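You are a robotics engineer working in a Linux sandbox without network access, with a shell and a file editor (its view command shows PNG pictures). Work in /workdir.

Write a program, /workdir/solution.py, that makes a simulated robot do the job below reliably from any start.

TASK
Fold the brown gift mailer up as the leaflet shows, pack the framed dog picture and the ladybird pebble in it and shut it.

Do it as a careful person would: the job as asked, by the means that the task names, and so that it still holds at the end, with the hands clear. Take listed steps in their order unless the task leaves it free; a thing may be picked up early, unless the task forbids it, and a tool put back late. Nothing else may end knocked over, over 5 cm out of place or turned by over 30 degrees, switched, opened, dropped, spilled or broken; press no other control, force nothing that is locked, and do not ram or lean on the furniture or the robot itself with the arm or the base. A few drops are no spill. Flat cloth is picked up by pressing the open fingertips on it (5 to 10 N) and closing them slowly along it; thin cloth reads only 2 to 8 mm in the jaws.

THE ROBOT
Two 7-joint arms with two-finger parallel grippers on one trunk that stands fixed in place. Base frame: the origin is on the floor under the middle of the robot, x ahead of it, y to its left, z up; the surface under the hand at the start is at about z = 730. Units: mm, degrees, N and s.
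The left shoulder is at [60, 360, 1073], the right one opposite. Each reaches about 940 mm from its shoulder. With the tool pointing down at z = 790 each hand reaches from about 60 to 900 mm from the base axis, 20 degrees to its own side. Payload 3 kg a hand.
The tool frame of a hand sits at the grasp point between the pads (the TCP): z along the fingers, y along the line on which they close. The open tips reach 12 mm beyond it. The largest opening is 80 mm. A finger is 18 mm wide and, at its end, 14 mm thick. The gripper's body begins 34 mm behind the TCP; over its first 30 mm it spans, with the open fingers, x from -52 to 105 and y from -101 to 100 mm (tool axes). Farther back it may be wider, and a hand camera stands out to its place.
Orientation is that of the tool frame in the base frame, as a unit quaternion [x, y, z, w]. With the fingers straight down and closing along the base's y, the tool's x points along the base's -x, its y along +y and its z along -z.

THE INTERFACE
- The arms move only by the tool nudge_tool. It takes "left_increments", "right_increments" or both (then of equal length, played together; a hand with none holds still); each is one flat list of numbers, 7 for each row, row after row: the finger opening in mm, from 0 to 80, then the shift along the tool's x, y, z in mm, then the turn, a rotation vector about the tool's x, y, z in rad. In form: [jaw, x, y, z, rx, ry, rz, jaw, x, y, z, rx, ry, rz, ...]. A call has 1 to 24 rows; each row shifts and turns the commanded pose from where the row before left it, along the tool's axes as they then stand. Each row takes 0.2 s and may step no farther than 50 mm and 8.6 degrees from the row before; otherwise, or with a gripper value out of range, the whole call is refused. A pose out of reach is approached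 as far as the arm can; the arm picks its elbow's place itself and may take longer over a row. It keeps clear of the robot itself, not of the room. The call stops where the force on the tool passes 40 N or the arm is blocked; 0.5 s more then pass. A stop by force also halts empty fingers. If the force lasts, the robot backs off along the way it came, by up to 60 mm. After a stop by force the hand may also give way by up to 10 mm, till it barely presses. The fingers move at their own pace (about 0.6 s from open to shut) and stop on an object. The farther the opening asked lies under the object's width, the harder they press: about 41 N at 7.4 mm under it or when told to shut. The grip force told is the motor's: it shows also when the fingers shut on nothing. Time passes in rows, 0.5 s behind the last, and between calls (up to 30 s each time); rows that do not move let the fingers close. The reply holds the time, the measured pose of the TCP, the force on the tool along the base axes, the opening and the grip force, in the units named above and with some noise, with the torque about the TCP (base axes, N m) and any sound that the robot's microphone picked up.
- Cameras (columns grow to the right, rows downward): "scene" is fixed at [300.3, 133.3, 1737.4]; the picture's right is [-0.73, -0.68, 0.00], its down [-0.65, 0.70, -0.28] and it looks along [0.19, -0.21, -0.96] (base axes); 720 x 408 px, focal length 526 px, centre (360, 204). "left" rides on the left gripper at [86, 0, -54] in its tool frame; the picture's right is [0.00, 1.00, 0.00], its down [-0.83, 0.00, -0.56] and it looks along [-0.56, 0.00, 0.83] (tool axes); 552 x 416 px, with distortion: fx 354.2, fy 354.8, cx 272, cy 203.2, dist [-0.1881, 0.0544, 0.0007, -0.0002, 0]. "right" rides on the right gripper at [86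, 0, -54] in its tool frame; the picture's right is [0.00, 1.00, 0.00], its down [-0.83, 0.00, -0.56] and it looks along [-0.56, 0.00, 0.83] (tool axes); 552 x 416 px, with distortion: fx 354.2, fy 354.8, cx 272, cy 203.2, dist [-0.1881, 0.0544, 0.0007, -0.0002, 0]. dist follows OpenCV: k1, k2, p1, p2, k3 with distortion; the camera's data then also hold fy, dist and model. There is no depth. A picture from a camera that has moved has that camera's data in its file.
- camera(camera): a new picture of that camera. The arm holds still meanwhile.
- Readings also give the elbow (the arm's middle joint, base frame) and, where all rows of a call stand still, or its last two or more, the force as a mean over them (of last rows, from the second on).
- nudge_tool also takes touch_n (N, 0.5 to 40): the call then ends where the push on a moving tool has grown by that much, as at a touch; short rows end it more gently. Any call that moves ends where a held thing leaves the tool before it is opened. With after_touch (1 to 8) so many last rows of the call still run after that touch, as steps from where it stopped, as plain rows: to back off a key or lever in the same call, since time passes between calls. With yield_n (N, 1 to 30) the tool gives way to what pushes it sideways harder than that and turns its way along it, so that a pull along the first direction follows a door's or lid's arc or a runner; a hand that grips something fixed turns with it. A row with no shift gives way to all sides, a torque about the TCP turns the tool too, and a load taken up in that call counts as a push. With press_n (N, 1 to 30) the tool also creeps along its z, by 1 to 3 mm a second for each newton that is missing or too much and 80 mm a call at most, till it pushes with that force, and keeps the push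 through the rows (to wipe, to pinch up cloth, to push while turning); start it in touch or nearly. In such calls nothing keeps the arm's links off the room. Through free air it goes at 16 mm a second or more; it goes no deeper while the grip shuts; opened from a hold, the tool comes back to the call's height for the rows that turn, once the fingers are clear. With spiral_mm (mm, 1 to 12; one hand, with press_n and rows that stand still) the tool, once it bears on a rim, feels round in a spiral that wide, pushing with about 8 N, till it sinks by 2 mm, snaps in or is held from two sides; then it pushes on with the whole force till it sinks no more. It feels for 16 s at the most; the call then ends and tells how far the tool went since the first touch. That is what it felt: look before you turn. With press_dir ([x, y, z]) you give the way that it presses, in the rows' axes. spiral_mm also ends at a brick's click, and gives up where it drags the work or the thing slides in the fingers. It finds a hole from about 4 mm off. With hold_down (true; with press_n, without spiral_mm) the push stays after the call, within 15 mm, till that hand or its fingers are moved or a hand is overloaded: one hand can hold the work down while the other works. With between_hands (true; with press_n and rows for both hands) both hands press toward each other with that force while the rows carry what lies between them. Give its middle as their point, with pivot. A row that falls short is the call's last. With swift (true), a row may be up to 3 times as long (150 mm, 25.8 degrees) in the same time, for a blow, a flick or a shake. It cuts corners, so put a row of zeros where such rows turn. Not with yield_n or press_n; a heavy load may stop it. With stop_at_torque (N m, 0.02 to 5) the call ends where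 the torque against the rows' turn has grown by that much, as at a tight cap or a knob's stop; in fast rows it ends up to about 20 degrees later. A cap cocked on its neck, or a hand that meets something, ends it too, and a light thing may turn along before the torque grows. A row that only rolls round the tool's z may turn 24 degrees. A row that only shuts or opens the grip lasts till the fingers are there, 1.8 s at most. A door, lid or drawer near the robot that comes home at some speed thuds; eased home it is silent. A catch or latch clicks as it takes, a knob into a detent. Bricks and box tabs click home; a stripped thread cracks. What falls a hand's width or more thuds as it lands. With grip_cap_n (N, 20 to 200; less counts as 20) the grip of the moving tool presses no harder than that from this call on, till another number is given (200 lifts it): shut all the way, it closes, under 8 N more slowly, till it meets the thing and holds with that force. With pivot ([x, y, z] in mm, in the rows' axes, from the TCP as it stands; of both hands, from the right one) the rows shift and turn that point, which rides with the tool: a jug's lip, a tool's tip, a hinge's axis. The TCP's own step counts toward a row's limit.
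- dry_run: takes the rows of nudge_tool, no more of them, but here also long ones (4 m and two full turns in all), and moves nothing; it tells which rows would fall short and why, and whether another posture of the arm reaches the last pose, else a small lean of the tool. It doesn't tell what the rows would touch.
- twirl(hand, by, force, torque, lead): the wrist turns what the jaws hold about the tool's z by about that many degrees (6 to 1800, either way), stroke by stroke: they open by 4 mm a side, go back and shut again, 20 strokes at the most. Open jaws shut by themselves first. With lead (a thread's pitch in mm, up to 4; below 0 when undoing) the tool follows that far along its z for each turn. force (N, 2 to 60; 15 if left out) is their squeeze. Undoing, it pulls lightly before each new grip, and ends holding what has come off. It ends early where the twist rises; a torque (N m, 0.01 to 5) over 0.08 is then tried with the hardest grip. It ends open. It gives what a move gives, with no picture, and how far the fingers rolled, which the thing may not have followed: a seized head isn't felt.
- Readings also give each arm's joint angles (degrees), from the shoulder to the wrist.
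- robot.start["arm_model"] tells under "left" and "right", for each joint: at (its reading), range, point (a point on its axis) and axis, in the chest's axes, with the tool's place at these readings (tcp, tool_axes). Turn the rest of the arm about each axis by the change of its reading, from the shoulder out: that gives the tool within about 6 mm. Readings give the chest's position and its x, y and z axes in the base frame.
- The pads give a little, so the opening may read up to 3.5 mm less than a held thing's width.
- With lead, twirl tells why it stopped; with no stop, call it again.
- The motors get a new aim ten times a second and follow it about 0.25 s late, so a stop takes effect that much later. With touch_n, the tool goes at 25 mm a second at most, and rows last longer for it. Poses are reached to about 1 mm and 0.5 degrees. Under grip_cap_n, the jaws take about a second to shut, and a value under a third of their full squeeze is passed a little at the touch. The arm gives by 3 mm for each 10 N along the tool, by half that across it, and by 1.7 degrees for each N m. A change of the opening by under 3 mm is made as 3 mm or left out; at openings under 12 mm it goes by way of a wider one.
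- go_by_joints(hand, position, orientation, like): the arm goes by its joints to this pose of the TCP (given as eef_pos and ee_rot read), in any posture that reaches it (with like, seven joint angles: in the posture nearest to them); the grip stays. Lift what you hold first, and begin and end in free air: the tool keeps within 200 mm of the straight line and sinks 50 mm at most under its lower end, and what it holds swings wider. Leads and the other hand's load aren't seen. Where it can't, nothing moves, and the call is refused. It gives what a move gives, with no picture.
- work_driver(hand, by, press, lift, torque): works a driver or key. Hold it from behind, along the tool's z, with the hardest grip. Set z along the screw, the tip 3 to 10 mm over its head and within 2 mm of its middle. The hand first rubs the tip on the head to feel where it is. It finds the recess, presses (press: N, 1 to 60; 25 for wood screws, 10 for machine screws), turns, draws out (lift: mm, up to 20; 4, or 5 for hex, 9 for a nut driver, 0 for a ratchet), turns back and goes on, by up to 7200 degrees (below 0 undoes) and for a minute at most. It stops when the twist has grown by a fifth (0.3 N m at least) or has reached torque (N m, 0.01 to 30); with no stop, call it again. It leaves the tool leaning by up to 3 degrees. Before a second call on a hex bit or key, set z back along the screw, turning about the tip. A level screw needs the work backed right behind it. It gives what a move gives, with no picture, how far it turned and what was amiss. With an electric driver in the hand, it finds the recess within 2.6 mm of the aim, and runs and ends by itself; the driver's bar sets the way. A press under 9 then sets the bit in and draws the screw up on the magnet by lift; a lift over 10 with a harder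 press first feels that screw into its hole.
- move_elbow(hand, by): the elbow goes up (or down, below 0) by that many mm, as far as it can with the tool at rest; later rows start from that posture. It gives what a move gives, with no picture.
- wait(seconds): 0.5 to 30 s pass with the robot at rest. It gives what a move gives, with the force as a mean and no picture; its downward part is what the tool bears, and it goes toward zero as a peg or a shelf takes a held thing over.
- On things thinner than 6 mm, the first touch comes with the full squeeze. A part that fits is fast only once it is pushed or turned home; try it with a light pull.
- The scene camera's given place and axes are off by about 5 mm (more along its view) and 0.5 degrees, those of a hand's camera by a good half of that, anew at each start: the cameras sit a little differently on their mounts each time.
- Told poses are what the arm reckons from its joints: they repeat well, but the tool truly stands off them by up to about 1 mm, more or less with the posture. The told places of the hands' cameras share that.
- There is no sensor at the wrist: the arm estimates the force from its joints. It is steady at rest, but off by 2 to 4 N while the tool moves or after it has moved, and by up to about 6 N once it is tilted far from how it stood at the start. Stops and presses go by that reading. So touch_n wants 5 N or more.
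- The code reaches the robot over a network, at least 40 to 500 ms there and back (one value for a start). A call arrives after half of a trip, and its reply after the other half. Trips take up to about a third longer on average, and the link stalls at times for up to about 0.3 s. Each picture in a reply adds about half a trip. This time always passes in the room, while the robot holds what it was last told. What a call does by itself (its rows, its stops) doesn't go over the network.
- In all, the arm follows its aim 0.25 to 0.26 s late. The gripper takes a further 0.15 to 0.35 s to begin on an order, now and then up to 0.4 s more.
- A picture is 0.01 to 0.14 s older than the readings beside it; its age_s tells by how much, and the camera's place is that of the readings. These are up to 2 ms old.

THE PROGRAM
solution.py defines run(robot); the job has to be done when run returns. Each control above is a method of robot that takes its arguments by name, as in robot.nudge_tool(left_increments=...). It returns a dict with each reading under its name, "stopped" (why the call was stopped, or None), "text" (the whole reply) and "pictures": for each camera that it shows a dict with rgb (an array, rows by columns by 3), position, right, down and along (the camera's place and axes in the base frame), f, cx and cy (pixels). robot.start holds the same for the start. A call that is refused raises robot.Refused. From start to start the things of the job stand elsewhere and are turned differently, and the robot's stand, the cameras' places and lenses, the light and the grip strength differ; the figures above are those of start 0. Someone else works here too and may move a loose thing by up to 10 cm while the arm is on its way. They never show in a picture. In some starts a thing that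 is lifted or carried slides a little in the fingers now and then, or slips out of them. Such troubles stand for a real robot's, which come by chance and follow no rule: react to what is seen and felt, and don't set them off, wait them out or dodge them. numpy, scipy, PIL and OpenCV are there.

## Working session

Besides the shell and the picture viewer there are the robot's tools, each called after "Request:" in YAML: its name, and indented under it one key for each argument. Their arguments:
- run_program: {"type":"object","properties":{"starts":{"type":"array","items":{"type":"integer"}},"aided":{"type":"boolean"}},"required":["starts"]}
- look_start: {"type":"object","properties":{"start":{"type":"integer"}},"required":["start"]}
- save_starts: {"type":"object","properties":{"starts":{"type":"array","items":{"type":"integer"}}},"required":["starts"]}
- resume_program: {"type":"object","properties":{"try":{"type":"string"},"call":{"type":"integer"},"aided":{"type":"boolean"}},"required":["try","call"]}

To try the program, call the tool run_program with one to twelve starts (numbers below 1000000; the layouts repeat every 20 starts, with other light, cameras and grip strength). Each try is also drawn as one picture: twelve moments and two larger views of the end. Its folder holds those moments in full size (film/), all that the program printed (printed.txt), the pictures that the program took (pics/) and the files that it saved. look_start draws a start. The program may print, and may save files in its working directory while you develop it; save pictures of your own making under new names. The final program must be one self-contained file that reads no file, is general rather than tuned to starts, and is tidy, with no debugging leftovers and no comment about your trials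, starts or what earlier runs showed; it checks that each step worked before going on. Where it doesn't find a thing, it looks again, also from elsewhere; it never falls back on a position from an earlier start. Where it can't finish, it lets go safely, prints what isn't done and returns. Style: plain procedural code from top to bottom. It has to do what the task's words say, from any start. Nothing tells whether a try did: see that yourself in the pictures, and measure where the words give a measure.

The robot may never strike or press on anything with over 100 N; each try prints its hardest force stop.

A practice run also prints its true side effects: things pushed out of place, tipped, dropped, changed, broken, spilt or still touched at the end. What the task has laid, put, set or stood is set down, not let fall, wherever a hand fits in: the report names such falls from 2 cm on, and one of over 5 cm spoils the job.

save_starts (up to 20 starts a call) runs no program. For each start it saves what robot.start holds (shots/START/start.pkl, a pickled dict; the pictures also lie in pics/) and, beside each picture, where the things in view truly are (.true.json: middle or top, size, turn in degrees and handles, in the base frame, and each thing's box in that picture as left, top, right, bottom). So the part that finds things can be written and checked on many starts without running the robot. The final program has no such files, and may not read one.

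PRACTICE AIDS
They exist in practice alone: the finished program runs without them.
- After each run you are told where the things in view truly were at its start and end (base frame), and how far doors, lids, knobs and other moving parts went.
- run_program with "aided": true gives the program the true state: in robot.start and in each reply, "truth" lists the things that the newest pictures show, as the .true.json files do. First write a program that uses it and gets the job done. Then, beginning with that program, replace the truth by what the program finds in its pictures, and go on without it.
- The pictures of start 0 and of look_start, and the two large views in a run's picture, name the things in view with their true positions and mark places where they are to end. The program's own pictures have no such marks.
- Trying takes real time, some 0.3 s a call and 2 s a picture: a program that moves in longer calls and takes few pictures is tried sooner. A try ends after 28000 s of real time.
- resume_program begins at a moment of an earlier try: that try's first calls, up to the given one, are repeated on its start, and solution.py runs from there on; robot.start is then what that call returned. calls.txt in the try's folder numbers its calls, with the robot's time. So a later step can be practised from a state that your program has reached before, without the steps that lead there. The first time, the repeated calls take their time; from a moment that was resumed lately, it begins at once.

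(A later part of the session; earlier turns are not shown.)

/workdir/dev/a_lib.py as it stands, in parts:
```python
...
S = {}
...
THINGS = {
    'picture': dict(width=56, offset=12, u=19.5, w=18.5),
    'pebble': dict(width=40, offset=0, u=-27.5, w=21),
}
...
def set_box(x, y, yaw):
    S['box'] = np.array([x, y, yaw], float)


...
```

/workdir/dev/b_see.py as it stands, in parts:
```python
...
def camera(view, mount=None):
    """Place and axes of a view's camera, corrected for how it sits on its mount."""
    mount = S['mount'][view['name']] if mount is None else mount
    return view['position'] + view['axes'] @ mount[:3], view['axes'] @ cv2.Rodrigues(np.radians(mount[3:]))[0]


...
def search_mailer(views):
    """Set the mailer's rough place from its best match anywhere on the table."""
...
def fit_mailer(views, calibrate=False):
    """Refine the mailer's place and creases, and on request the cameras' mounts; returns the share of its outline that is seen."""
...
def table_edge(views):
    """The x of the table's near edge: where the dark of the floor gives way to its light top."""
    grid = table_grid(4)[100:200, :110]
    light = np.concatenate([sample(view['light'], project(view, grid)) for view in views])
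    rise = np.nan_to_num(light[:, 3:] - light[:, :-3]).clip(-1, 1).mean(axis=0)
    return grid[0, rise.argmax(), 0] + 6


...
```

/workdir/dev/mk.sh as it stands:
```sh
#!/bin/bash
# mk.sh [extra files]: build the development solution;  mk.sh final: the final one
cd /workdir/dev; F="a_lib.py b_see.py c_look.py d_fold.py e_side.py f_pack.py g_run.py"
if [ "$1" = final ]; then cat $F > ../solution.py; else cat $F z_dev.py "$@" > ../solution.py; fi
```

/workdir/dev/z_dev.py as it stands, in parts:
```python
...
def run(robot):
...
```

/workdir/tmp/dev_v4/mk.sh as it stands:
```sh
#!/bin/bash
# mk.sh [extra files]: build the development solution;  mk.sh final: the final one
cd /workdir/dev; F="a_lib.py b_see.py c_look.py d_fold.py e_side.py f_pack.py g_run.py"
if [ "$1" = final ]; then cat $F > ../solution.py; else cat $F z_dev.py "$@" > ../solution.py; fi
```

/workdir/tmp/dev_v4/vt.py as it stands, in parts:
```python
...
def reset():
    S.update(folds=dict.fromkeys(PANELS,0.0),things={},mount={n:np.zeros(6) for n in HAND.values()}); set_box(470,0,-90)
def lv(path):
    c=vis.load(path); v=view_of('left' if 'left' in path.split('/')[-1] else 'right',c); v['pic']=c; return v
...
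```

```bash
cd /workdir/dev; for s in 203 205 207 214; do echo "--- $s"; awk '/^== 3/{p=1} p' ../runs/068_start$s/trace.txt | grep -E 'fold_front:7(7|8)[0-9]' | grep -v 'locate\|retire' | sed -E 's/dog\[.*//; s/ q\[[^]]*\]//g; s/ nudge / /; s/; the commanded.*one//; s/\(the readings.*\)//' | cut -c1-190 | head -24; done
```

```text
--- 203
#34 t52 fold_front:775  |l tip[-40. 17.3 8.7] F[0 0 1] o69.9 g0  || T[472.  77. 731.] y-75.0 t0  
#35 t53 fold_front:775  |l tip[-39.9 17.3 8.2] F[-1 -3 9] o69.9 g0  || T[472.  77. 731.] y-75.0 t0  
#36 t54 fold_front:776>bear_down:209  |l tip[-39.9 17.2 8. ] F[-4 -7 25] o69.9 g0  || T[472.  77. 731.] y-75.0 t0  
#38 cam right fold_front:777>confirm:603>photo:309 T[472.  77. 731.] y-75.0 t0  
#39 t58 fold_front:778  |r tip[ 49.2 -139.7 110.1] F[ 0 0 -1] o60.0 g0  || T[472.  77. 731.] y-75.0 t0  
#40 t59 fold_front:781>lift_front:750  |r tip[ 49.6 -124.9 15. ] F[ 1 0 -1] o60.0 g0  || T[472.  77. 731.] y-75.0 t0  
#41 t61 fold_front:781>lift_front:752  |r tip[ 49.9 -124.5 4.3] F[ 3 -1 6] o59.7 g0  || T[472.  77. 731.] y-75.0 t0  
#42 t64 fold_front:781>lift_front:755  |r tip[ 50.1 -154.7 2.1] F[ 1 0 -2] o60.0 g0  || T[472.  77. 731.] y-75.0 t0  
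#43 t68 fold_front:781>lift_front:763  |r tip[ 51.7 -124.8 32.3] F[ 0 0 -1] o60.0 g0 STOP stopped in row 16 (right hand): the force on the tool passed its limit at 40 N ; the commanded pose 
TROUBLE 3 fold the front wall call 43 stopped in row 16 (right hand): the force on the tool passed its limit at 40 N ; the command ['fold_front:781', 'lift_front:763']
#54 t89 fold_front:775  |l tip[-39.4 18. 8.4] F[ 0 -1 1] o69.9 g0  || T[480.  79. 731.] y-73.0 t0 front=17 
#55 t90 fold_front:775  |l tip[-39.2 18.2 7.9] F[-1 -2 9] o70.2 g1  || T[480.  79. 731.] y-73.0 t0 front=17 
#56 t91 fold_front:776>bear_down:209  |l tip[-39.1 18.1 8. ] F[-4 -6 24] o70.2 g1  || T[480.  79. 731.] y-73.0 t0 front=17 
#58 cam right fold_front:777>confirm:603>photo:309 T[480.  79. 731.] y-73.0 t0 front=17 
#59 t95 fold_front:778  |r tip[ 50.7 -138.6 110.7] F[ 1 -1 0] o60.0 g0  || T[481.  79. 731.] y-73.0 t0 front=17 
#60 t97 fold_front:781>lift_front:750  |r tip[ 50.9 -123.7 16.1] F[ 1 -1 -1] o60.0 g0  || T[481.  79. 731.] y-73.0 t0 front=15 
#61 t99 fold_front:781>lift_front:752  |r tip[ 49.4 -124.7 3.9] F[ 2 -3 6] o59.4 g0  || T[481.  79. 731.] y-73.0 t0  
#62 t102 fold_front:781>lift_front:755  |r tip[ 49.7 -154.4 1.7] F[ 2 -3 3] o59.7 g0  || T[481.  79. 731.] y-73.0 t0 front=10 
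#63 t106 fold_front:781>lift_front:763  |r tip[ 49.4 -117.8 32.2] F[ 1 -6 3] o59.2 g0  || T[482.  79. 731.] y-72.0 t0 front=62 
#64 t108 fold_front:785  |r tip[ 49.5 -61.1 26.6] F[-2 -4 2] o59.7 g0  || T[482.  79. 731.] y-72.0 t0 front=134 
#65 t121 wait fold_front:786>pause:225   || T[483.  79. 731.] y-72.0 t0 front=134 
#66 t123 fold_front:787  |r tip[ 100. -106.6 155.1] F[ 0 1 -1] o60.0 g0  || T[483.  79. 731.] y-72.0 t0 front=79 
#69 t128 fold_front:789  |l tip[-39.8 17.7 94.3] F[ 1 -1 0] o69.9 g0  || T[482.  79. 732.] y-72.0 t0 front=79 
--- 205
#34 t64 fold_front:775  |l tip[-39.6 19.1 8.2] F[-2 -4 12] o69.7 g0  || T[438.  61. 731.] y-102.0 t0  
#35 t66 fold_front:776>bear_down:209  |l tip[-39.7 19.2 8. ] F[-3 -9 25] o69.7 g0  || T[438.  61. 731.] y-102.0 t0  
#37 cam right fold_front:777>confirm:603>photo:309 T[438.  61. 731.] y-102.0 t0  
#38 t71 fold_front:778  |r tip[ 50.8 -138.8 110.7] F[-2 -1 0] o59.9 g0  || T[439.  61. 731.] y-102.0 t0  
#39 t73 fold_front:781>lift_front:750  |r tip[ 50.9 -124.5 15.6] F[-4 -1 1] o59.9 g0  || T[439.  61. 731.] y-102.0 t0  
#40 t75 fold_front:781>lift_front:752  |r tip[ 49.5 -123.6 4.3] F[ 0 -1 6] o59.7 g0  || T[439.  61. 731.] y-102.0 t0  
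#41 t79 fold_front:781>lift_front:755  |r tip[ 50.2 -154.4 1.8] F[ 1 -2 2] o59.9 g0  || T[439.  61. 731.] y-102.0 t0  
#42 t83 fold_front:781>lift_front:763  |r tip[ 51. -125.6 33. ] F[ 4 -15 9] o58.6 g0  || T[445.  60. 731.] y-101.0 t0 front=45 
#43 t84 fold_front:785  |r tip[ 48.7 -92.5 44. ] F[-2 0 1] o59.9 g0 STOP stopped in row 4 (right hand): the force on the tool passed its limit at 40 N ; the commanded pose is  || T[448.  60.
TROUBLE 3 fold the front wall call 43 stopped in row 4 (right hand): the force on the tool passed its limit at 40 N ; the commande ['fold_front:785']
#54 t110 fold_front:775  |l tip[-38.8 19. 8.1] F[-2 -2 10] o69.7 g0  || T[448.  60. 731.] y-100.0 t0 front=34 
#55 t111 fold_front:776>bear_down:209  |l tip[-38.8 19.1 8. ] F[-3 -7 22] o69.7 g0  || T[448.  60. 731.] y-100.0 t0 front=34 
#57 cam right fold_front:777>confirm:603>photo:309 T[448.  60. 731.] y-100.0 t0 front=34 
#58 t116 fold_front:778  |r tip[ 49. -138.2 111. ] F[-1 -1 -1] o59.9 g0  || T[448.  60. 731.] y-100.0 t0 front=34 
#59 t119 fold_front:784  |r tip[ 49.6 -105.4 44. ] F[-1 -4 -3] o59.7 g0  || T[449.  59. 731.] y-100.0 t0 front=79 
#60 t121 fold_front:785  |r tip[ 48.8 -62. 30.3] F[-4 -3 2] o59.9 g0  || T[449.  59. 731.] y-100.0 t0 front=131 
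#61 t134 wait fold_front:786>pause:225   || T[449.  59. 731.] y-100.0 t0 front=131 
#62 t136 fold_front:787  |r tip[ 99.5 -107.5 158.2] F[-1 -1 -1] o59.9 g0  || T[449.  59. 731.] y-100.0 t0 front=78 
#65 t142 fold_front:789  |l tip[-39.9 18.6 94.6] F[ 1 1 -2] o69.9 g0  || T[449.  59. 732.] y-100.0 t0 front=78 
--- 207
#34 t53 fold_front:775  |l tip[-38.4 18. 7.9] F[-1 -4 14] o69.9 g0  || T[434.  53. 731.] y-102.0 t0  
#35 t54 fold_front:776>bear_down:209  |l tip[-38.4 18.1 7.8] F[-2 -7 22] o69.9 g0  || T[434.  53. 731.] y-102.0 t0  
#37 cam right fold_front:777>confirm:603>photo:309 T[434.  53. 731.] y-102.0 t0  
#38 t58 fold_front:778  |r tip[ 49.6 -138.4 110.7] F[-1 1 -1] o60.1 g0  || T[434.  53. 731.] y-102.0 t0  
#39 t60 fold_front:781>lift_front:750  |r tip[ 50.2 -124. 15.6] F[0 2 1] o60.1 g0  || T[434.  53. 731.] y-102.0 t0  
#40 t62 fold_front:781>lift_front:752  |r tip[ 49.9 -124. 4.8] F[2 2 8] o60.1 g0  || T[435.  53. 731.] y-102.0 t0  
#41 t66 fold_front:781>lift_front:755  |r tip[ 49.8 -154.7 2.5] F[-1 1 0] o60.1 g0  || T[435.  53. 731.] y-102.0 t0  
#42 t70 fold_front:781>lift_front:763  |r tip[ 50.5 -115.6 32.6] F[-3 3 -1] o60.1 g0  || T[445.  53. 731.] y-98.0 t0 front=17 
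#43 t72 fold_front:785  |r tip[ 49.3 -60.8 25.6] F[-1 2 0] o60.1 g0  || T[445.  53. 731.] y-98.0 t0 front=15 
#44 t84 wait fold_front:786>pause:225   || T[444.  53. 731.] y-98.0 t0 front=15 
#45 t87 fold_front:787  |r tip[ 100.5 -105. 154.4] F[-1 2 -1] o60.1 g0  || T[444.  53. 731.] y-98.0 t0 front=15 
#48 t92 fold_front:789  |l tip[-38.9 17.8 94.2] F[ 1 2 -1] o69.9 g0  || T[442.  53. 732.] y-98.0 t0 front=15 
#57 t104 fold_front:775  |l tip[-39.4 18.9 7.7] F[ 0 -2 9] o69.4 g0  || T[442.  53. 731.] y-98.0 t0 front=15 
#58 t106 fold_front:776>bear_down:209  |l tip[-39.3 18.9 7.5] F[-1 -7 24] o69.4 g0  || T[442.  53. 731.] y-98.0 t0 front=15 
#60 cam right fold_front:777>confirm:603>photo:309 T[442.  53. 731.] y-98.0 t0 front=15 
#61 t109 fold_front:778  |r tip[ 49.5 -139.7 109. ] F[-1 2 0] o60.1 g0  || T[442.  53. 731.] y-98.0 t0 front=15 
#62 t111 fold_front:781>lift_front:750  |r tip[ 49.9 -124.5 15.5] F[0 1 0] o60.1 g0  || T[442.  52. 731.] y-98.0 t0 front=13 
#63 t112 fold_front:781>lift_front:752  |r tip[ 50.1 -124.3 4.5] F[-1 -1 7] o59.6 g0  || T[442.  52. 731.] y-98.0 t0  
#64 t116 fold_front:781>lift_front:755  |r tip[ 50.1 -154.5 2. ] F[0 1 1] o59.9 g0  || T[442.  52. 731.] y-98.0 t0 front=9 
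#65 t120 fold_front:781>lift_front:763  |r tip[ 50.1 -112.8 32.6] F[ 1 -3 2] o59.4 g0  || T[446.  52. 731.] y-97.0 t0 front=64 
#66 t122 fold_front:785  |r tip[ 49.1 -60.4 27.7] F[-3 1 2] o60.1 g0  || T[446.  52. 731.] y-97.0 t0 front=131 
#67 t134 wait fold_front:786>pause:225   || T[446.  52. 731.] y-97.0 t0 front=131 
#68 t136 fold_front:787  |r tip[ 100.6 -105. 156.4] F[-1 2 -1] o60.1 g0  || T[446.  52. 731.] y-97.0 t0 front=78 
#71 t141 fold_front:789  |l tip[-38.6 18.3 94.7] F[ 2 -1 -2] o69.9 g0  || T[444.  52. 732.] y-98.0 t0 front=77 
--- 214
#34 t54 fold_front:775  |r tip[40.5 17.4 9.2] F[-1 -2 1] o70.0 g0  || T[595.   4. 731.] y-120.0 t0  
#35 t55 fold_front:775  |r tip[40.5 17.4 8.5] F[-1 -3 7] o70.0 g0  || T[595.   4. 731.] y-120.0 t0  
#36 t56 fold_front:776>bear_down:209  |r tip[40.5 17.4 8.3] F[ 3 -6 20] o70.0 g0  || T[595.   4. 731.] y-120.0 t0  
#38 cam left fold_front:777>confirm:603>photo:309 T[595.   4. 731.] y-120.0 t0  
#39 t59 fold_front:778  |l tip[ -49. -139.3 110.6] F[0 0 0] o59.8 g0  || T[595.   4. 731.] y-120.0 t0  
#40 t61 fold_front:781>lift_front:750  |l tip[ -48.9 -125.3 15.6] F[0 0 1] o59.8 g0  || T[595.   4. 731.] y-120.0 t0  
#41 t63 fold_front:781>lift_front:752  |l tip[ -50.2 -123.5 4. ] F[ 0 -2 7] o59.3 g0  || T[595.   4. 731.] y-120.0 t0  
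#42 t66 fold_front:781>lift_front:755  |l tip[ -50.3 -153.8 1.8] F[-1 1 1] o59.8 g0  || T[595.   4. 731.] y-120.0 t0  
#43 t70 fold_front:781>lift_front:763  |l tip[ -52.2 -122.4 31.6] F[ -5 -13 6] o58.0 g0  || T[603.  -2. 731.] y-123.0 t0 front=42 
#44 t72 fold_front:785  |l tip[-47.9 -58.2 25.7] F[ 1 -1 1] o59.8 g1  || T[605.  -2. 731.] y-123.0 t0 front=15 
#45 t85 wait fold_front:786>pause:225   || T[605.  -2. 731.] y-123.0 t0 front=15 
#46 t87 fold_front:787  |l tip[ -98.3 -103.4 155.7] F[ 1 -1 -1] o59.8 g0  || T[605.  -2. 731.] y-123.0 t0 front=15 
#49 t92 fold_front:789  |r tip[40.8 17.6 95.9] F[-1 -2 1] o70.0 g0  || T[603.  -1. 732.] y-123.0 t0 front=15 
#58 t105 fold_front:775  |r tip[42.1 17.5 8.5] F[ 0 -2 2] o69.9 g0  || T[603.  -1. 731.] y-123.0 t0 front=15 
#59 t106 fold_front:775  |r tip[42.1 17.5 8.4] F[ 1 -3 9] o69.9 g0  || T[603.  -1. 731.] y-123.0 t0 front=15 
#60 t107 fold_front:776>bear_down:209  |r tip[42.1 17.6 8.2] F[ 6 -6 22] o69.9 g0  || T[603.  -1. 731.] y-123.0 t0 front=15 
#62 cam left fold_front:777>confirm:603>photo:309 T[603.  -1. 731.] y-123.0 t0 front=15 
#63 t110 fold_front:778  |l tip[ -50.2 -139.5 109.4] F[1 0 2] o59.8 g0  || T[603.  -1. 731.] y-123.0 t0 front=15 
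#64 t111 fold_front:781>lift_front:750  |l tip[ -50.1 -124.4 15.8] F[0 1 1] o59.8 g0  || T[603.  -1. 731.] y-123.0 t0 front=14 
#65 t113 fold_front:781>lift_front:752  |l tip[ -50.3 -123.5 3.6] F[ 1 -2 8] o59.3 g0  || T[603.  -1. 731.] y-123.0 t0  
#66 t117 fold_front:781>lift_front:755  |l tip[ -50.1 -153.9 1.5] F[ 2 -2 2] o59.7 g0  || T[603.  -1. 731.] y-123.0 t0 front=9 
#67 t121 fold_front:781>lift_front:763  |l tip[ -51. -117.3 30.4] F[-1 -6 4] o59.0 g0  || T[605.  -1. 731.] y-124.0 t0 front=61 
#68 t123 fold_front:785  |l tip[-50.1 -61.3 26.6] F[ 0 -3 1] o59.3 g0  || T[605.  -1. 731.] y-124.0 t0 front=133 
#69 t135 wait fold_front:786>pause:225   || T[605.  -1. 731.] y-124.0 t0 front=133 
```

```bash
cd /workdir/dev; for d in ../runs/065_*; do echo "--- $d"; awk '/^== 3/{p=1} /^== 4/{p=0} p' $d/trace.txt | grep -E 'bear_down|lift_front' | sed -E 's/dog\[.*//; s/ q\[[^]]*\]//g; s/ nudge / /; s/; the commanded.*one//; s/\(the readings.*\)//; s/fold_front:[0-9]+>//; s/>push:[0-9]+//' | cut -c1-160 | awk 'NR==1||NR==4||NR==5'; done
```

```text
--- ../runs/065_start102
#40 t66 bear_down:210  |l tip[-39.5 19.7 8. ] F[-1 -5 27] o69.5 g0  || T[400. 139. 731.] y-90.0 t0  
#46 t77 lift_front:756  |r tip[ 50. -154.5 1.9] F[-3 -5 2] o59.8 g0  || T[401. 139. 731.] y-90.0 t0  
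#47 t81 lift_front:764  |r tip[ 52.1 -129.8 31.2] F[ 5 -16 8] o57.8 g0  || T[405. 138. 731.] y-89.0 t0 front=43 
--- ../runs/065_start104
#35 t62 bear_down:210  |l tip[-38.4 19. 7.8] F[ -3 -10 26] o70.0 g0  || T[530.  83. 731.] y-101.0 t0  
#41 t75 lift_front:756  |r tip[ 49.2 -154.5 1.7] F[ 0 -2 2] o59.8 g0  || T[531.  83. 731.] y-102.0 t0  
#42 t79 lift_front:764  |r tip[ 49.5 -122.9 31.1] F[ 2 -8 6] o59.1 g0  || T[536.  81. 731.] y-100.0 t0 front=51 
--- ../runs/065_start108
#36 t58 bear_down:210  |l tip[-41.6 17.8 7.8] F[-7 -3 27] o69.8 g0  || T[432.  39. 731.] y-32.0 t0  
#42 t68 lift_front:756  |r tip[ 50.1 -155.2 2.1] F[ 1 -2 4] o59.8 g0  || T[432.  39. 731.] y-32.0 t0  
#43 t72 lift_front:764  |r tip[ 50.3 -127.5 31.3] F[ 4 -10 6] o58.3 g0  || T[434.  41. 731.] y-31.0 t0 front=50 
--- ../runs/065_start111
#36 t64 bear_down:210  |r tip[40.1 17.9 7.5] F[ 8 -2 25] o70.2 g1  || T[494. 174. 731.] y-142.0 t0  
#42 t76 lift_front:756  |l tip[ -50.4 -153.7 1.2] F[ 0 -2 3] o59.7 g0  || T[494. 175. 731.] y-142.0 t0  
#43 t80 lift_front:764  |l tip[ -52.8 -126.6 33. ] F[ -4 -17 14] o57.3 g0  || T[497. 172. 731.] y-143.0 t0 front=46 
--- ../runs/065_start113
#51 t95 bear_down:210  |r tip[38.6 19.1 7.8] F[ 5 -9 28] o70.0 g0  || T[452. -41. 731.] y-94.0 t0  
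#57 t108 lift_front:756  |l tip[ -50.3 -154. 1.9] F[ 0 -2 3] o59.8 g0  || T[452. -41. 731.] y-94.0 t0  
#58 t112 lift_front:764  |l tip[ -51.7 -127.4 31.4] F[ -6 -17 10] o58.4 g0  || T[459. -41. 731.] y-96.0 t0 front=42 
--- ../runs/065_start116
#36 t60 bear_down:210  |l tip[-39.8 19.4 7.5] F[-5 -5 28] o69.4 g0  || T[463.   5. 731.] y-97.0 t0  
#42 t72 lift_front:756  |r tip[ 50.1 -158.4 1.4] F[ 0 -8 2] o58.7 g0  || T[463.   5. 731.] y-97.0 t0  
#43 t76 lift_front:764  |r tip[ 49. -91.1 36.4] F[-1 1 -1] o60.1 g0  || T[463.   5. 731.] y-97.0 t0  
--- ../runs/065_start117
#36 t73 bear_down:210  |r tip[41.8 17.6 8.1] F[ 4 -1 26] o69.9 g0  || T[491. 106. 731.] y-144.0 t0  
#42 t86 lift_front:756  |l tip[ -50.8 -154.9 1.6] F[-1 -1 3] o59.4 g0  || T[492. 106. 731.] y-144.0 t0  
#43 t90 lift_front:764  |l tip[ -52.2 -126. 31. ] F[ -1 -11 6] o58.3 g0  || T[495. 104. 731.] y-145.0 t0 front=49 
--- ../runs/065_start118
#35 t57 bear_down:210  |r tip[37.9 18.7 7.6] F[ 2 -10 28] o70.1 g0  || T[409.  -5. 731.] y-72.0 t0  
#41 t69 lift_front:756  |l tip[ -50.2 -154.6 2. ] F[-2 0 0] o60.0 g0  || T[409.  -4. 731.] y-72.0 t0  
#42 t72 lift_front:764  |l tip[ -50. -122. 32.1] F[-3 -7 7] o59.0 g0  || T[414.  -3. 731.] y-74.0 t0 front=53 
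--- ../runs/065_start119
#51 t80 bear_down:210  |l tip[-39.8 17.3 7.9] F[-5 -6 27] o69.5 g0  || T[431. 110. 731.] y-65.0 t0  
#57 t91 lift_front:756  |r tip[ 50.3 -154.8 2.1] F[ 1 1 -1] o60.1 g0  || T[431. 110. 731.] y-65.0 t0  
#58 t95 lift_front:764  |r tip[ 50.2 -121.7 31.2] F[ 2 -7 6] o59.0 g0  || T[436. 111. 731.] y-64.0 t0 front=51 
--- ../runs/065_start120
#36 t54 bear_down:210  |r tip[41.5 17.4 7.8] F[ 6 -6 27] o69.7 g0  || T[470. -55. 731.] y-109.0 t0  
#42 t65 lift_front:756  |l tip[ -50.6 -154.6 1.9] F[-1 0 2] o59.8 g0  || T[471. -55. 731.] y-109.0 t0  
#43 t68 lift_front:764  |l tip[ -50.9 -121.4 30.2] F[ 0 -5 4] o59.1 g0  || T[477. -56. 731.] y-111.0 t0 front=52 
```

```bash
cd /workdir/dev; for d in ../runs/065_*; do echo "--- $d"; awk '/^== 15/{p=1} p' $d/trace.txt | grep -E '^#' | sed -E 's/dog\[.*//; s/ q\[[^]]*\]//g; s/ nudge / /; s/[LR](inner|outer|top|frontear|backear)=[0-9]+ //g' | cut -c1-200 | awk 'NR==2||NR==11||NR==12'; done; sed -n '455,475p' ../runs/067_start206/calls.txt | tr '\n' ';'; ls ../runs/067_start206/pics | grep png | tail -32 | tr '\n' ' '; ls ../runs/067_start206/film; cat /workdir/tmp/mont.py
```

```text
--- ../runs/065_start102
#383 cam right shut_lid:1285>locate:594>photo:310 T[444.  -2. 731.] y-90.0 t0 Lwing=95 lid=4 Rwing=95 tuck=60 
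#392 t786 shut_lid:1300  |r tip[-2.5 61.4 37.3] F[-2 3 -2] o56.0 g0  || T[446.  -1. 731.] y-89.0 t0 back=91 front=90 Lwing=95 lid=38 Rwing=95 tuck=100 
#393 t791 shut_lid:1301  |l tip[ 28.1 -76.9 26.7] F[0 3 1] o0.0 g21  || T[445.  -2. 731.] y-91.0 t0 back=91 front=89 Lwing=95 lid=83 Rwing=95 tuck=96 
--- ../runs/065_start104
#367 cam right shut_lid:1285>locate:594>photo:310 T[437.  -1. 731.] y-91.0 t0 Lwing=96 Rwing=94 tuck=61 
#376 t822 shut_lid:1300  |r tip[-2.2 60.9 36.9] F[1 4 0] o55.6 g0  || T[438.  -1. 731.] y-90.0 t0 back=91 front=90 Lwing=96 lid=37 Rwing=94 tuck=100 
#377 t828 shut_lid:1301  |l tip[ 28.6 -76.6 25.9] F[ 0 0 -1] o0.0 g29  || T[436.  -2. 731.] y-91.0 t0 back=91 front=89 Lwing=96 lid=84 Rwing=94 tuck=95 
--- ../runs/065_start108
#432 cam right shut_lid:1285>locate:594>photo:310 T[441.   1. 731.] y-90.0 t0 Lwing=95 Rwing=95 tuck=60 
#441 t875 shut_lid:1300  |r tip[-2.2 60.6 36.8] F[1 3 0] o55.6 g0  || T[441.   1. 731.] y-90.0 t0 back=91 front=90 Lwing=95 lid=38 Rwing=95 tuck=100 
#442 t880 shut_lid:1301  |l tip[ 27.3 -76.4 26. ] F[-1 0 4] o0.0 g19  || T[441.   0. 731.] y-90.0 t0 back=91 front=89 Lwing=95 lid=84 Rwing=95 tuck=95 
--- ../runs/065_start111
#377 cam right shut_lid:1285>locate:594>photo:310 T[441.  -1. 731.] y-90.0 t0 Lwing=97 lid=5 Rwing=96 tuck=59 
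#386 t861 shut_lid:1300  |r tip[-3.8 60.4 37.7] F[0 0 3] o55.4 g0  || T[440.  -1. 731.] y-90.0 t0 back=91 front=90 Lwing=97 lid=34 Rwing=96 tuck=101 
#387 t867 shut_lid:1301  |l tip[ 28. -76.9 26.6] F[1 2 5] o0.0 g20  || T[439.  -1. 731.] y-90.0 t0 back=91 front=89 Lwing=97 lid=83 Rwing=96 tuck=96 
--- ../runs/065_start113
#401 cam right shut_lid:1285>locate:594>photo:310 T[437.   4. 731.] y-89.0 t0 Lwing=95 lid=4 Rwing=95 tuck=60 
#410 t938 shut_lid:1300  |r tip[-2.4 61.1 37.5] F[0 2 0] o56.0 g0  || T[439.   4. 731.] y-88.0 t0 back=91 front=90 Lwing=95 lid=40 Rwing=95 tuck=99 
#411 t944 shut_lid:1301  |l tip[ 28.1 -77.1 25.8] F[ 1 -2 0] o0.0 g35  || T[438.   3. 731.] y-88.0 t0 back=91 front=89 Lwing=95 lid=84 Rwing=95 tuck=95 
--- ../runs/065_start116
#395 cam right shut_lid:1285>locate:594>photo:310 T[435.   1. 731.] y-89.0 t0 Lwing=94 lid=3 Rwing=96 tuck=61 
#404 t820 shut_lid:1300  |r tip[-2.1 61.4 37. ] F[ 0 1 -1] o56.0 g0  || T[436.   1. 731.] y-89.0 t0 back=91 front=90 Lwing=94 lid=38 Rwing=96 tuck=100 
#405 t825 shut_lid:1301  |l tip[ 27.9 -77.2 26.4] F[-1 1 1] o0.0 g22  || T[435.   1. 731.] y-89.0 t0 back=91 front=89 Lwing=94 lid=84 Rwing=96 tuck=96 
--- ../runs/065_start117
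#399 cam right shut_lid:1285>locate:594>photo:310 T[435.   1. 731.] y-91.0 t0 Lwing=96 lid=4 Rwing=96 tuck=60 
#408 t966 shut_lid:1300  |r tip[-2.5 60.9 37.7] F[-4 4 2] o55.9 g0  || T[437.   1. 731.] y-90.0 t0 back=91 front=90 Lwing=96 lid=39 Rwing=96 tuck=98 
#409 t972 shut_lid:1301  |l tip[ 28.7 -77.1 25.4] F[2 2 0] o0.0 g20  || T[435.   1. 731.] y-91.0 t0 back=91 front=89 Lwing=96 lid=84 Rwing=96 tuck=95 
--- ../runs/065_start118
--- ../runs/065_start119
#392 cam right shut_lid:1285>locate:594>photo:310 T[437.  -1. 731.] y-90.0 t0 Lwing=93 lid=3 Rwing=93 tuck=60 
#401 t792 shut_lid:1300  |r tip[-2.2 61.5 37.6] F[1 5 1] o55.4 g0  || T[438.  -1. 731.] y-90.0 t0 back=91 front=90 Lwing=93 lid=37 Rwing=93 tuck=100 
#402 t797 shut_lid:1301  |l tip[ 28.3 -76.7 26.3] F[-1 -1 1] o0.0 g28  || T[437.  -1. 731.] y-90.0 t0 back=91 front=89 Lwing=93 lid=83 Rwing=93 tuck=96 
--- ../runs/065_start120
#380 cam right shut_lid:1285>locate:594>photo:310 T[442.   3. 731.] y-87.0 t0 Lwing=94 lid=3 Rwing=95 tuck=61 
#389 t748 shut_lid:1300  |r tip[-2.5 61.5 36.8] F[2 2 2] o56.0 g0  || T[444.   3. 731.] y-86.0 t0 back=91 front=90 lid=39 Rwing=95 tuck=99 
#390 t753 shut_lid:1301  |l tip[ 28.3 -76.5 26.1] F[ 0 2 -1] o0.0 g28  || T[442.   3. 731.] y-87.0 t0 back=91 front=89 Lwing=94 lid=84 Rwing=95 tuck=95 
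455 994.0 s nudge_tool;456 994.3 s camera;457 994.7 s camera;458 998.1 s go_by_joints;459 1000.5 s nudge_tool;460 1001.6 s nudge_tool;461 1001.9 s camera;462 1005.7 s go_by_joints;463 1009.5 s nudge_tool;464 1011.4 s nudge_tool;465 1013.0 s nudge_tool;466 1018.6 s nudge_tool;467 1020.6 s nudge_tool;468 1024.4 s wait;469 1028.4 s nudge_tool;470 1031.2 s nudge_tool;471 1034.5 s go_by_joints;472 1038.0 s go_by_joints;473 1039.4 s nudge_tool;474 1039.7 s camera;475 1040.2 s camera;487_right.png 488_left.png 490_right.png 491_left.png 496_left.png 508_right.png 509_left.png 511_right.png 512_left.png 516_right.png 530_right.png 531_left.png 533_right.png 534_left.png 538_right.png 552_right.png 553_left.png 555_right.png 556_left.png 560_right.png 574_right.png 575_left.png 577_right.png 578_left.png 582_right.png 596_right.png 597_left.png 599_right.png 600_left.png 604_right.png 617_right.png 618_left.png 00_0s.png
01_36s.png
02_84s.png
03_131s.png
04_192s.png
05_277s.png
06_432s.png
07_595s.png
08_735s.png
09_860s.png
10_1060s.png
11_1238s.png
import sys,cv2,numpy as np
sys.path.insert(0,'/workdir/dev')
from vt import *
def mont(items,out,cols=2,w=552):
    ims=[]
    for run,n in items:
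        L=logged(run); e=L[n]; im=cv2.imread(e['file']); im=cv2.resize(im,(w,int(w*416/552)))
        cv2.putText(im,'%s #%d'%(run,n),(4,16),0,0.5,(0,0,255),1); ims.append(im)
    while len(ims)%cols: ims.append(np.zeros_like(ims[0]))
    cv2.imwrite(out,np.vstack([np.hstack(ims[i:i+cols]) for i in range(0,len(ims),cols)]))
if __name__=='__main__':
    mont([(a.split(':')[0],int(a.split(':')[1])) for a in sys.argv[2:]],'/workdir/tmp/m.png',int(sys.argv[1]))
```

```bash
cd /workdir/runs/067_start206; cat > /workdir/tmp/m2.py <<'E'
import sys,cv2,numpy as np
d=sys.argv[2]; cols=int(sys.argv[1]); ims=[]
for n in sys.argv[3:]:
    im=cv2.imread(f'{d}/{n}.png'); im=cv2.resize(im,(480,362)); cv2.putText(im,n,(4,16),0,0.5,(0,0,255),1); ims.append(im)
while len(ims)%cols: ims.append(np.zeros_like(ims[0]))
cv2.imwrite('/workdir/tmp/m.png',np.vstack([np.hstack(ims[i:i+cols]) for i in range(0,len(ims),cols)]))
E
python3 /workdir/tmp/m2.py 3 pics 508_right 509_left 511_right 512_left 516_right 530_right 531_left 617_right 618_left
```

```text
(no output)
```

View /workdir/tmp/m.png

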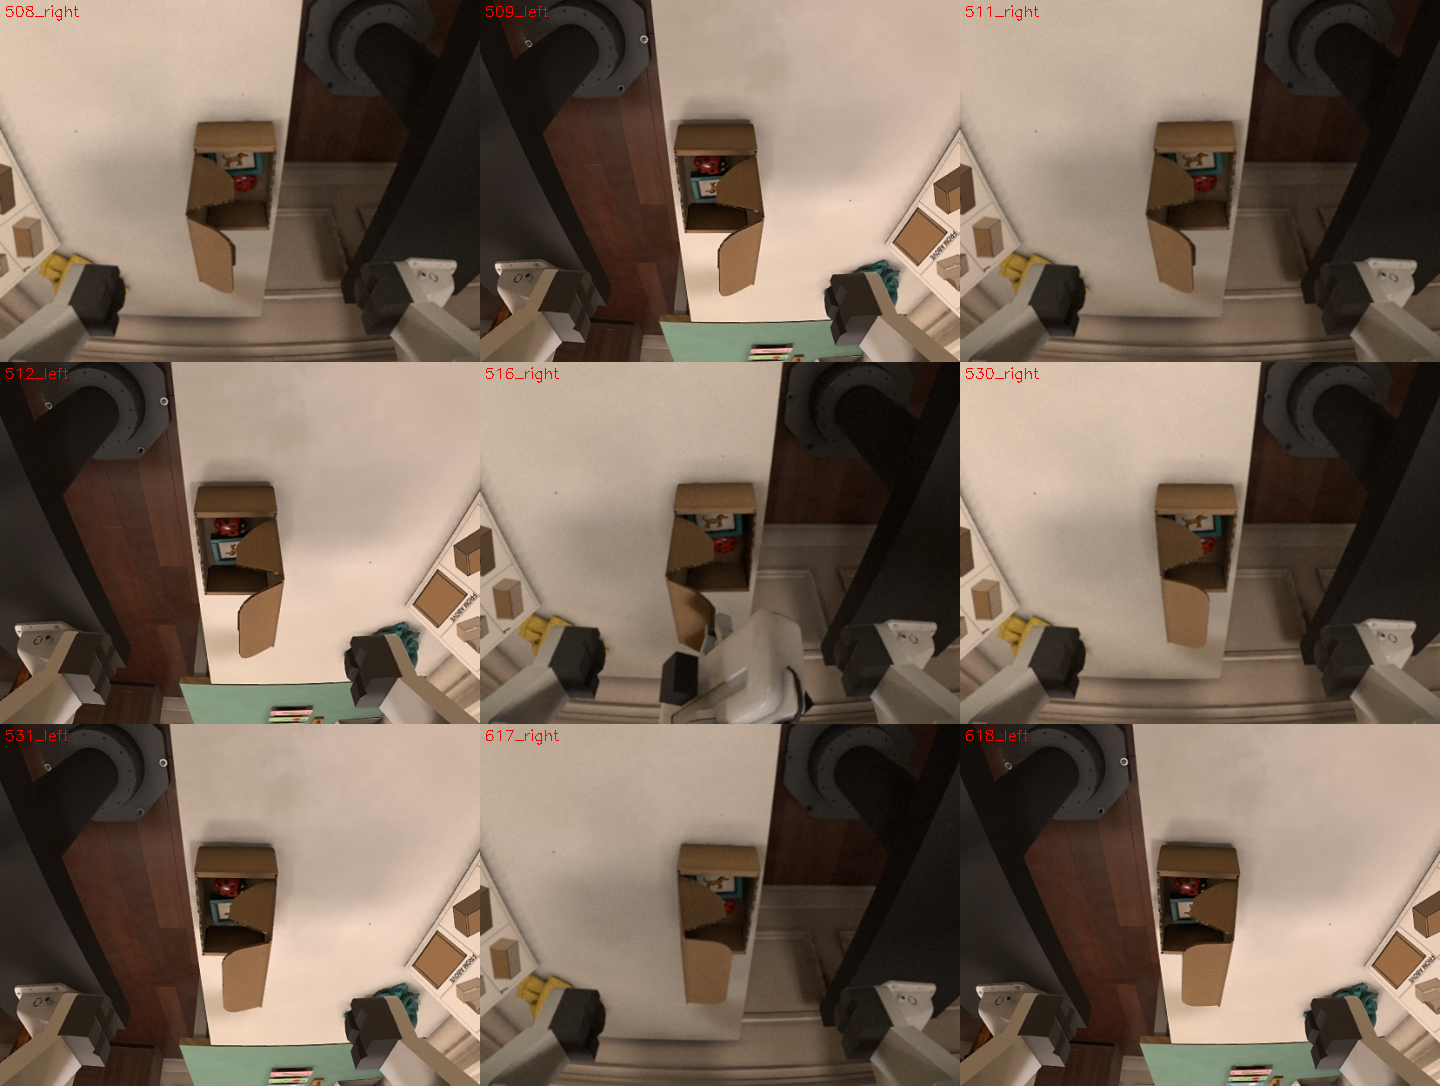

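```bash
cd /workdir/dev; cat vt.py | head -50; sed -n '425,458p' ../runs/067_start206/calls.txt | tr '\n' ';'
```

```text
"""Offline vision helpers: exec the library and load logged pictures."""
import sys,glob,pickle,json,time,numpy as np,cv2
import vis
from model import layouts
exec(open('/workdir/dev/a_lib.py').read()+open('/workdir/dev/b_see.py').read())
np.set_printoptions(precision=1, suppress=True, linewidth=170)
def reset():
    S.update(folds=dict.fromkeys(PANELS,0.0),things={},mount={n:np.zeros(6) for n in HAND.values()}); set_box(470,0,-90)
def lv(path):
    c=vis.load(path); v=view_of('left' if 'left' in path.split('/')[-1] else 'right',c); v['pic']=c; return v
def shown(v):
    p=v['pic']; K=np.array([[p['f'],0,p['cx']],[0,p['fy'],p['cy']],[0,0,1]])
    g=cv2.initUndistortRectifyMap(K,p['dist'],None,v['lens'],(660,480),cv2.CV_32FC1)
    return np.ascontiguousarray(cv2.remap(p['rgb'],*g,cv2.INTER_LINEAR)[:,:,::-1])
def draw(v,k=1):
    im=cv2.resize(shown(v),None,fx=k,fy=k,interpolation=cv2.INTER_CUBIC)
    for q in silhouette(v)[2]: cv2.circle(im,tuple(np.round(((q+.5)*k-.5)*16).astype(int)),16,(255,0,0),-1,cv2.LINE_AA,4)
    for q in find_edges(v,3)[0][3]: cv2.circle(im,tuple(np.round(((q+.5)*k-.5)*16).astype(int)),12,(0,255,0),-1,cv2.LINE_AA,4)
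    return im
CEN={'':(0,0),'front wall':(0,-81),'back wall':(0,81),'lid':(0,161),'tuck flap':(0,236)}
def flat_truth(things):
    """sub-mm pose of the flat blank from the rounded part centres"""
    T={t['name'][18:]:t for t in things if t['name'].startswith('brown') and 'centre' in t}
    if '' not in T: return None
    ref=dict(CEN)
    for s,n in HAND.items():
        for k,(u,v) in {'outer wall':(113,0),'wall top':(146,0),'inner wall':(177.6,0),'front ear':(102.4,-79.7),'back ear':(102.4,79.7),'lid wing':(93.3,160.2)}.items(): ref[n+' '+k]=(s*u,v)
    ks=[k for k in ref if k in T and abs(T[k]['centre'][2]-731)<1.5]
    A=np.array([ref[k] for k in ks],float); B=np.array([T[k]['centre'][:2] for k in ks],float)
    f=lambda b:(b[:2]+A@turn(W,b[2])[:2,:2].T-B).ravel()
    r=least_squares(f,[*T['']['centre'][:2],T['']['yaw']]); return r.x,np.abs(r.fun).max()
FULL={'front':'front wall','back':'back wall','lid':'lid','tuck':'tuck flap',**{h+' '+a:h+' '+b for h in ('left','right') for a,b in (('front ear','front ear'),('back ear','back ear'),('outer','outer wall'),('top','wall top'),('inner','inner wall'),('wing','lid wing'))}}
def logged(run):
    """the log's entries with their picture files"""
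    d=glob.glob('/workdir/runs/%s*'%run)[0]; L=pickle.load(open(d+'/log.pkl','rb'))
    files=sorted(f for f in glob.glob(d+'/pics/*.png') if not f.split('/')[-1].startswith('000_'))
    assert len(files)==len(L),(len(files),len(L))
    for e,f in zip(L,files): e['file']=f
    return {e['n']:e for e in L}
def restore(e):
    import copy
    S.update({k:copy.deepcopy(e[k]) for k in ('box','folds','locked','mount','things')})
def true_folds(*es):
    T={t['name'][18:]:t for e in es for t in e['truth']}
    return {k:T[v]['now'] for k,v in FULL.items() if v in T and 'now' in T[v]}
def cardmap(v): return cv2.cvtColor(((v['card']+1)*127).astype(np.uint8),cv2.COLOR_GRAY2BGR)
425 925.7 s nudge_tool;426 928.7 s nudge_tool;427 932.5 s wait;428 936.2 s nudge_tool;429 939.2 s nudge_tool;430 942.5 s go_by_joints;431 945.7 s go_by_joints;432 947.6 s nudge_tool;433 947.9 s camera;434 948.4 s camera;435 950.0 s nudge_tool;436 950.3 s camera;437 950.8 s camera;438 954.6 s go_by_joints;439 956.6 s nudge_tool;440 957.6 s nudge_tool;441 957.9 s camera;442 960.7 s nudge_tool;443 964.1 s go_by_joints;444 965.7 s nudge_tool;445 970.3 s nudge_tool;446 973.3 s nudge_tool;447 977.1 s wait;448 980.7 s nudge_tool;449 983.7 s nudge_tool;450 986.9 s go_by_joints;451 990.1 s go_by_joints;452 991.6 s nudge_tool;453 991.9 s camera;454 992.4 s camera;455 994.0 s nudge_tool;456 994.3 s camera;457 994.7 s camera;458 998.1 s go_by_joints;
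```

```bash
cd /workdir/dev; cat > fs.py <<'E'
"""fs.py RUN STEP x y yaw [extra.py...]: dev solution that starts at a step of a final-build try, with the mount from its first pictures."""
from vt import *
import subprocess
d=glob.glob('/workdir/runs/%s*'%sys.argv[1])[0]; k=int(sys.argv[2])
reset(); S['locked']=set()
views=[lv(f) for f in sorted(f for f in glob.glob(d+'/pics/*.png') if '000_' not in f)[:4]]
search_mailer(views); print(fit_mailer(views,True),S['box'],S['mount']); S['edge']=table_edge(views)
set_box(*map(float,sys.argv[3:6])); F=S['folds']; F.update(front=80.,back=86.)
if k>7: F.update({n:92. for n in F if 'ear' in n})
for h,after in (('left',8),('right',9)):
    if k>after:
        w=dict.fromkeys([h+p for p in (' outer',' top',' inner',' front ear',' back ear')]+['front','back'],89.5); F.update(w); S['locked'].update(w)
if k>12: F['tuck']=60.
if k>13: F['right wing']=95.
if k>14: F['left wing']=95.
S['things']=dict.fromkeys(THINGS)
st={q:S[q] for q in ('box','folds','locked','mount','things','edge')}
open('/workdir/tmp/_state.py','w').write('\nDEV.update(first=%d,state=%r)\n'%(k,pickle.dumps(st,protocol=2).hex()))
subprocess.run(['./mk.sh','/workdir/tmp/_state.py',*sys.argv[6:]])
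E
cat > /workdir/tmp/e1.py <<'E'
DEV.update(tries=1,fmt='%s=%.1f')
_go=go
def go(ways,carrying=False,**o):
    if len(ways)==1 and -1 in ways and len(ways[-1]) in (4,8) and ways[-1][0][2]==0:
        for w in ways[-1]:
            _go({-1:[w]},carrying,**o)
            S['robot'].camera(camera='right')
    else: _go(ways,carrying,**o)
E
python3 fs.py 067_start206 15 466 4 -92 /workdir/tmp/e1.py
```

```text
0.9525806179080663 [523.8 -47.1 -78.6] {'right': array([-2.4,  1.3,  3.7, -0.1,  0.6,  0.1]), 'left': array([ 2.3, -2.6,  4.5, -0.2, -0.2, -0.3])}
```

Request:
resume_program:
  try: "067_start206"
  call: 454
  aided: true

```text
start 206: the program ran to its end; ended at 1055 s after 43 calls; force stops 0; side effects: none; picture: runs/069_start206/film.png
truly, at the start (base frame, mm): brown gift mailer middle [524.0, -47.0, 731.0], turned -79.0 degrees; framed dog picture middle [671.0, -284.0, 738.0], turned -162.0 degrees; brown gift mailer inside top [528.0, -47.0, 733.0], turned -79.0 degrees; ladybird pebble middle [664.0, 275.0, 740.0], turned -77.0 degrees; brown gift mailer right inner wall middle [559.0, -222.0, 731.0], turned to -0.0 degrees (shut 90.0, open 0.0); brown gift mailer right front ear middle [466.0, -164.0, 731.0], turned to -0.0 degrees (shut 90.0, open 0.0); brown gift mailer right wall top middle [553.0, -190.0, 731.0], turned to -0.0 degrees (shut 90.0, open 0.0); brown gift mailer right outer wall middle [546.0, -158.0, 731.0], turned to -0.0 degrees (shut 90.0, open 0.0); brown gift mailer left back ear middle [582.0, 69.0, 731.0], turned to 0.0 degrees (shut 90.0, open 0.0); brown gift mailer left inner wall middle [489.0, 127.0, 731.0], turned to -0.0 degrees (shut 90.0, open 0.0); brown gift mailer left wall top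 middle [495.0, 96.0, 731.0], turned to -0.0 degrees (shut 90.0, open 0.0); brown gift mailer left lid wing middle [663.0, 76.0, 731.0], turned to 0.0 degrees (shut 90.0, open 0.0); brown gift mailer left outer wall middle [502.0, 63.0, 731.0], turned to -0.0 degrees (shut 90.0, open 0.0); brown gift mailer front wall middle [445.0, -63.0, 731.0], turned to 0.0 degrees (shut 90.0, open 0.0); brown gift mailer right back ear middle [622.0, -132.0, 731.0], turned to 0.0 degrees (shut 90.0, open 0.0); brown gift mailer back wall middle [603.0, -31.0, 731.0], turned to -0.0 degrees (shut 90.0, open 0.0)
truly, at the end (base frame, mm): brown gift mailer middle [468.0, 0.0, 731.0], turned -90.0 degrees; brown gift mailer right wall top middle [469.0, -80.0, 791.0], turned to 88.4 degrees (shut 90.0, open 0.0); brown gift mailer left wall top middle [468.0, 80.0, 791.0], turned to 87.8 degrees (shut 90.0, open 0.0); brown gift mailer right lid wing middle [470.0, -70.0, 768.0], turned to 95.1 degrees (shut 90.0, open 0.0); brown gift mailer left lid wing middle [469.0, 70.0, 768.0], turned to 95.9 degrees (shut 90.0, open 0.0); brown gift mailer right outer wall middle [469.0, -84.0, 761.0], turned to 89.5 degrees (shut 90.0, open 0.0); brown gift mailer left outer wall middle [468.0, 83.0, 761.0], turned to 89.5 degrees (shut 90.0, open 0.0); brown gift mailer left inner wall middle [468.0, 76.0, 762.0], turned to 91.5 degrees (shut 90.0, open 0.0); brown gift mailer right inner wall middle [469.0, -77.0, 762.0], turned to 90.9 degrees (shut 90.0, open 0.0); brown gift mailer lid middle [469.0, 0.0, 790.0], turned to 89.9 degrees (shut 90.0, open 0.0); brown gift mailer tuck flap middle [420.0, 0.0, 763.0], turned to 89.7 degrees (shut 90.0, open 0.0); brown gift mailer back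 wall middle [519.0, 0.0, 761.0], turned to 91.0 degrees (shut 90.0, open 0.0); brown gift mailer front wall middle [417.0, -1.0, 761.0], turned to 89.3 degrees (shut 90.0, open 0.0)
truly, parts that move: brown gift mailer right inner wall turns from 90 (shut) to 0 (open) degrees: -0 at the start, -0 to 107.7 on the way, 90.9 at the end; brown gift mailer right front ear turns from 90 (shut) to 0 (open) degrees: -0 at the start, -0 to 162.5 on the way, 89.4 at the end; brown gift mailer right wall top turns from 90 (shut) to 0 (open) degrees: -0 at the start, -0.5 to 99.4 on the way, 88.4 at the end; brown gift mailer right outer wall turns from 90 (shut) to 0 (open) degrees: -0 at the start, -2.9 to 90.4 on the way, 89.5 at the end; brown gift mailer left back ear turns from 90 (shut) to 0 (open) degrees: 0 at the start, -15 to 160.5 on the way, 89.5 at the end; brown gift mailer left inner wall turns from 90 (shut) to 0 (open) degrees: -0 at the start, -0 to 107.3 on the way, 91.5 at the end; brown gift mailer left wall top turns from 90 (shut) to 0 (open) degrees: -0 at the start, -0 to 97.5 on the way, 87.8 at the end; brown gift mailer left lid wing turns from 90 (shut) to 0 (open) degrees: 0 at the start, 0 to 165.5 on the way, 95.9 at the end
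END t 1053.1
```

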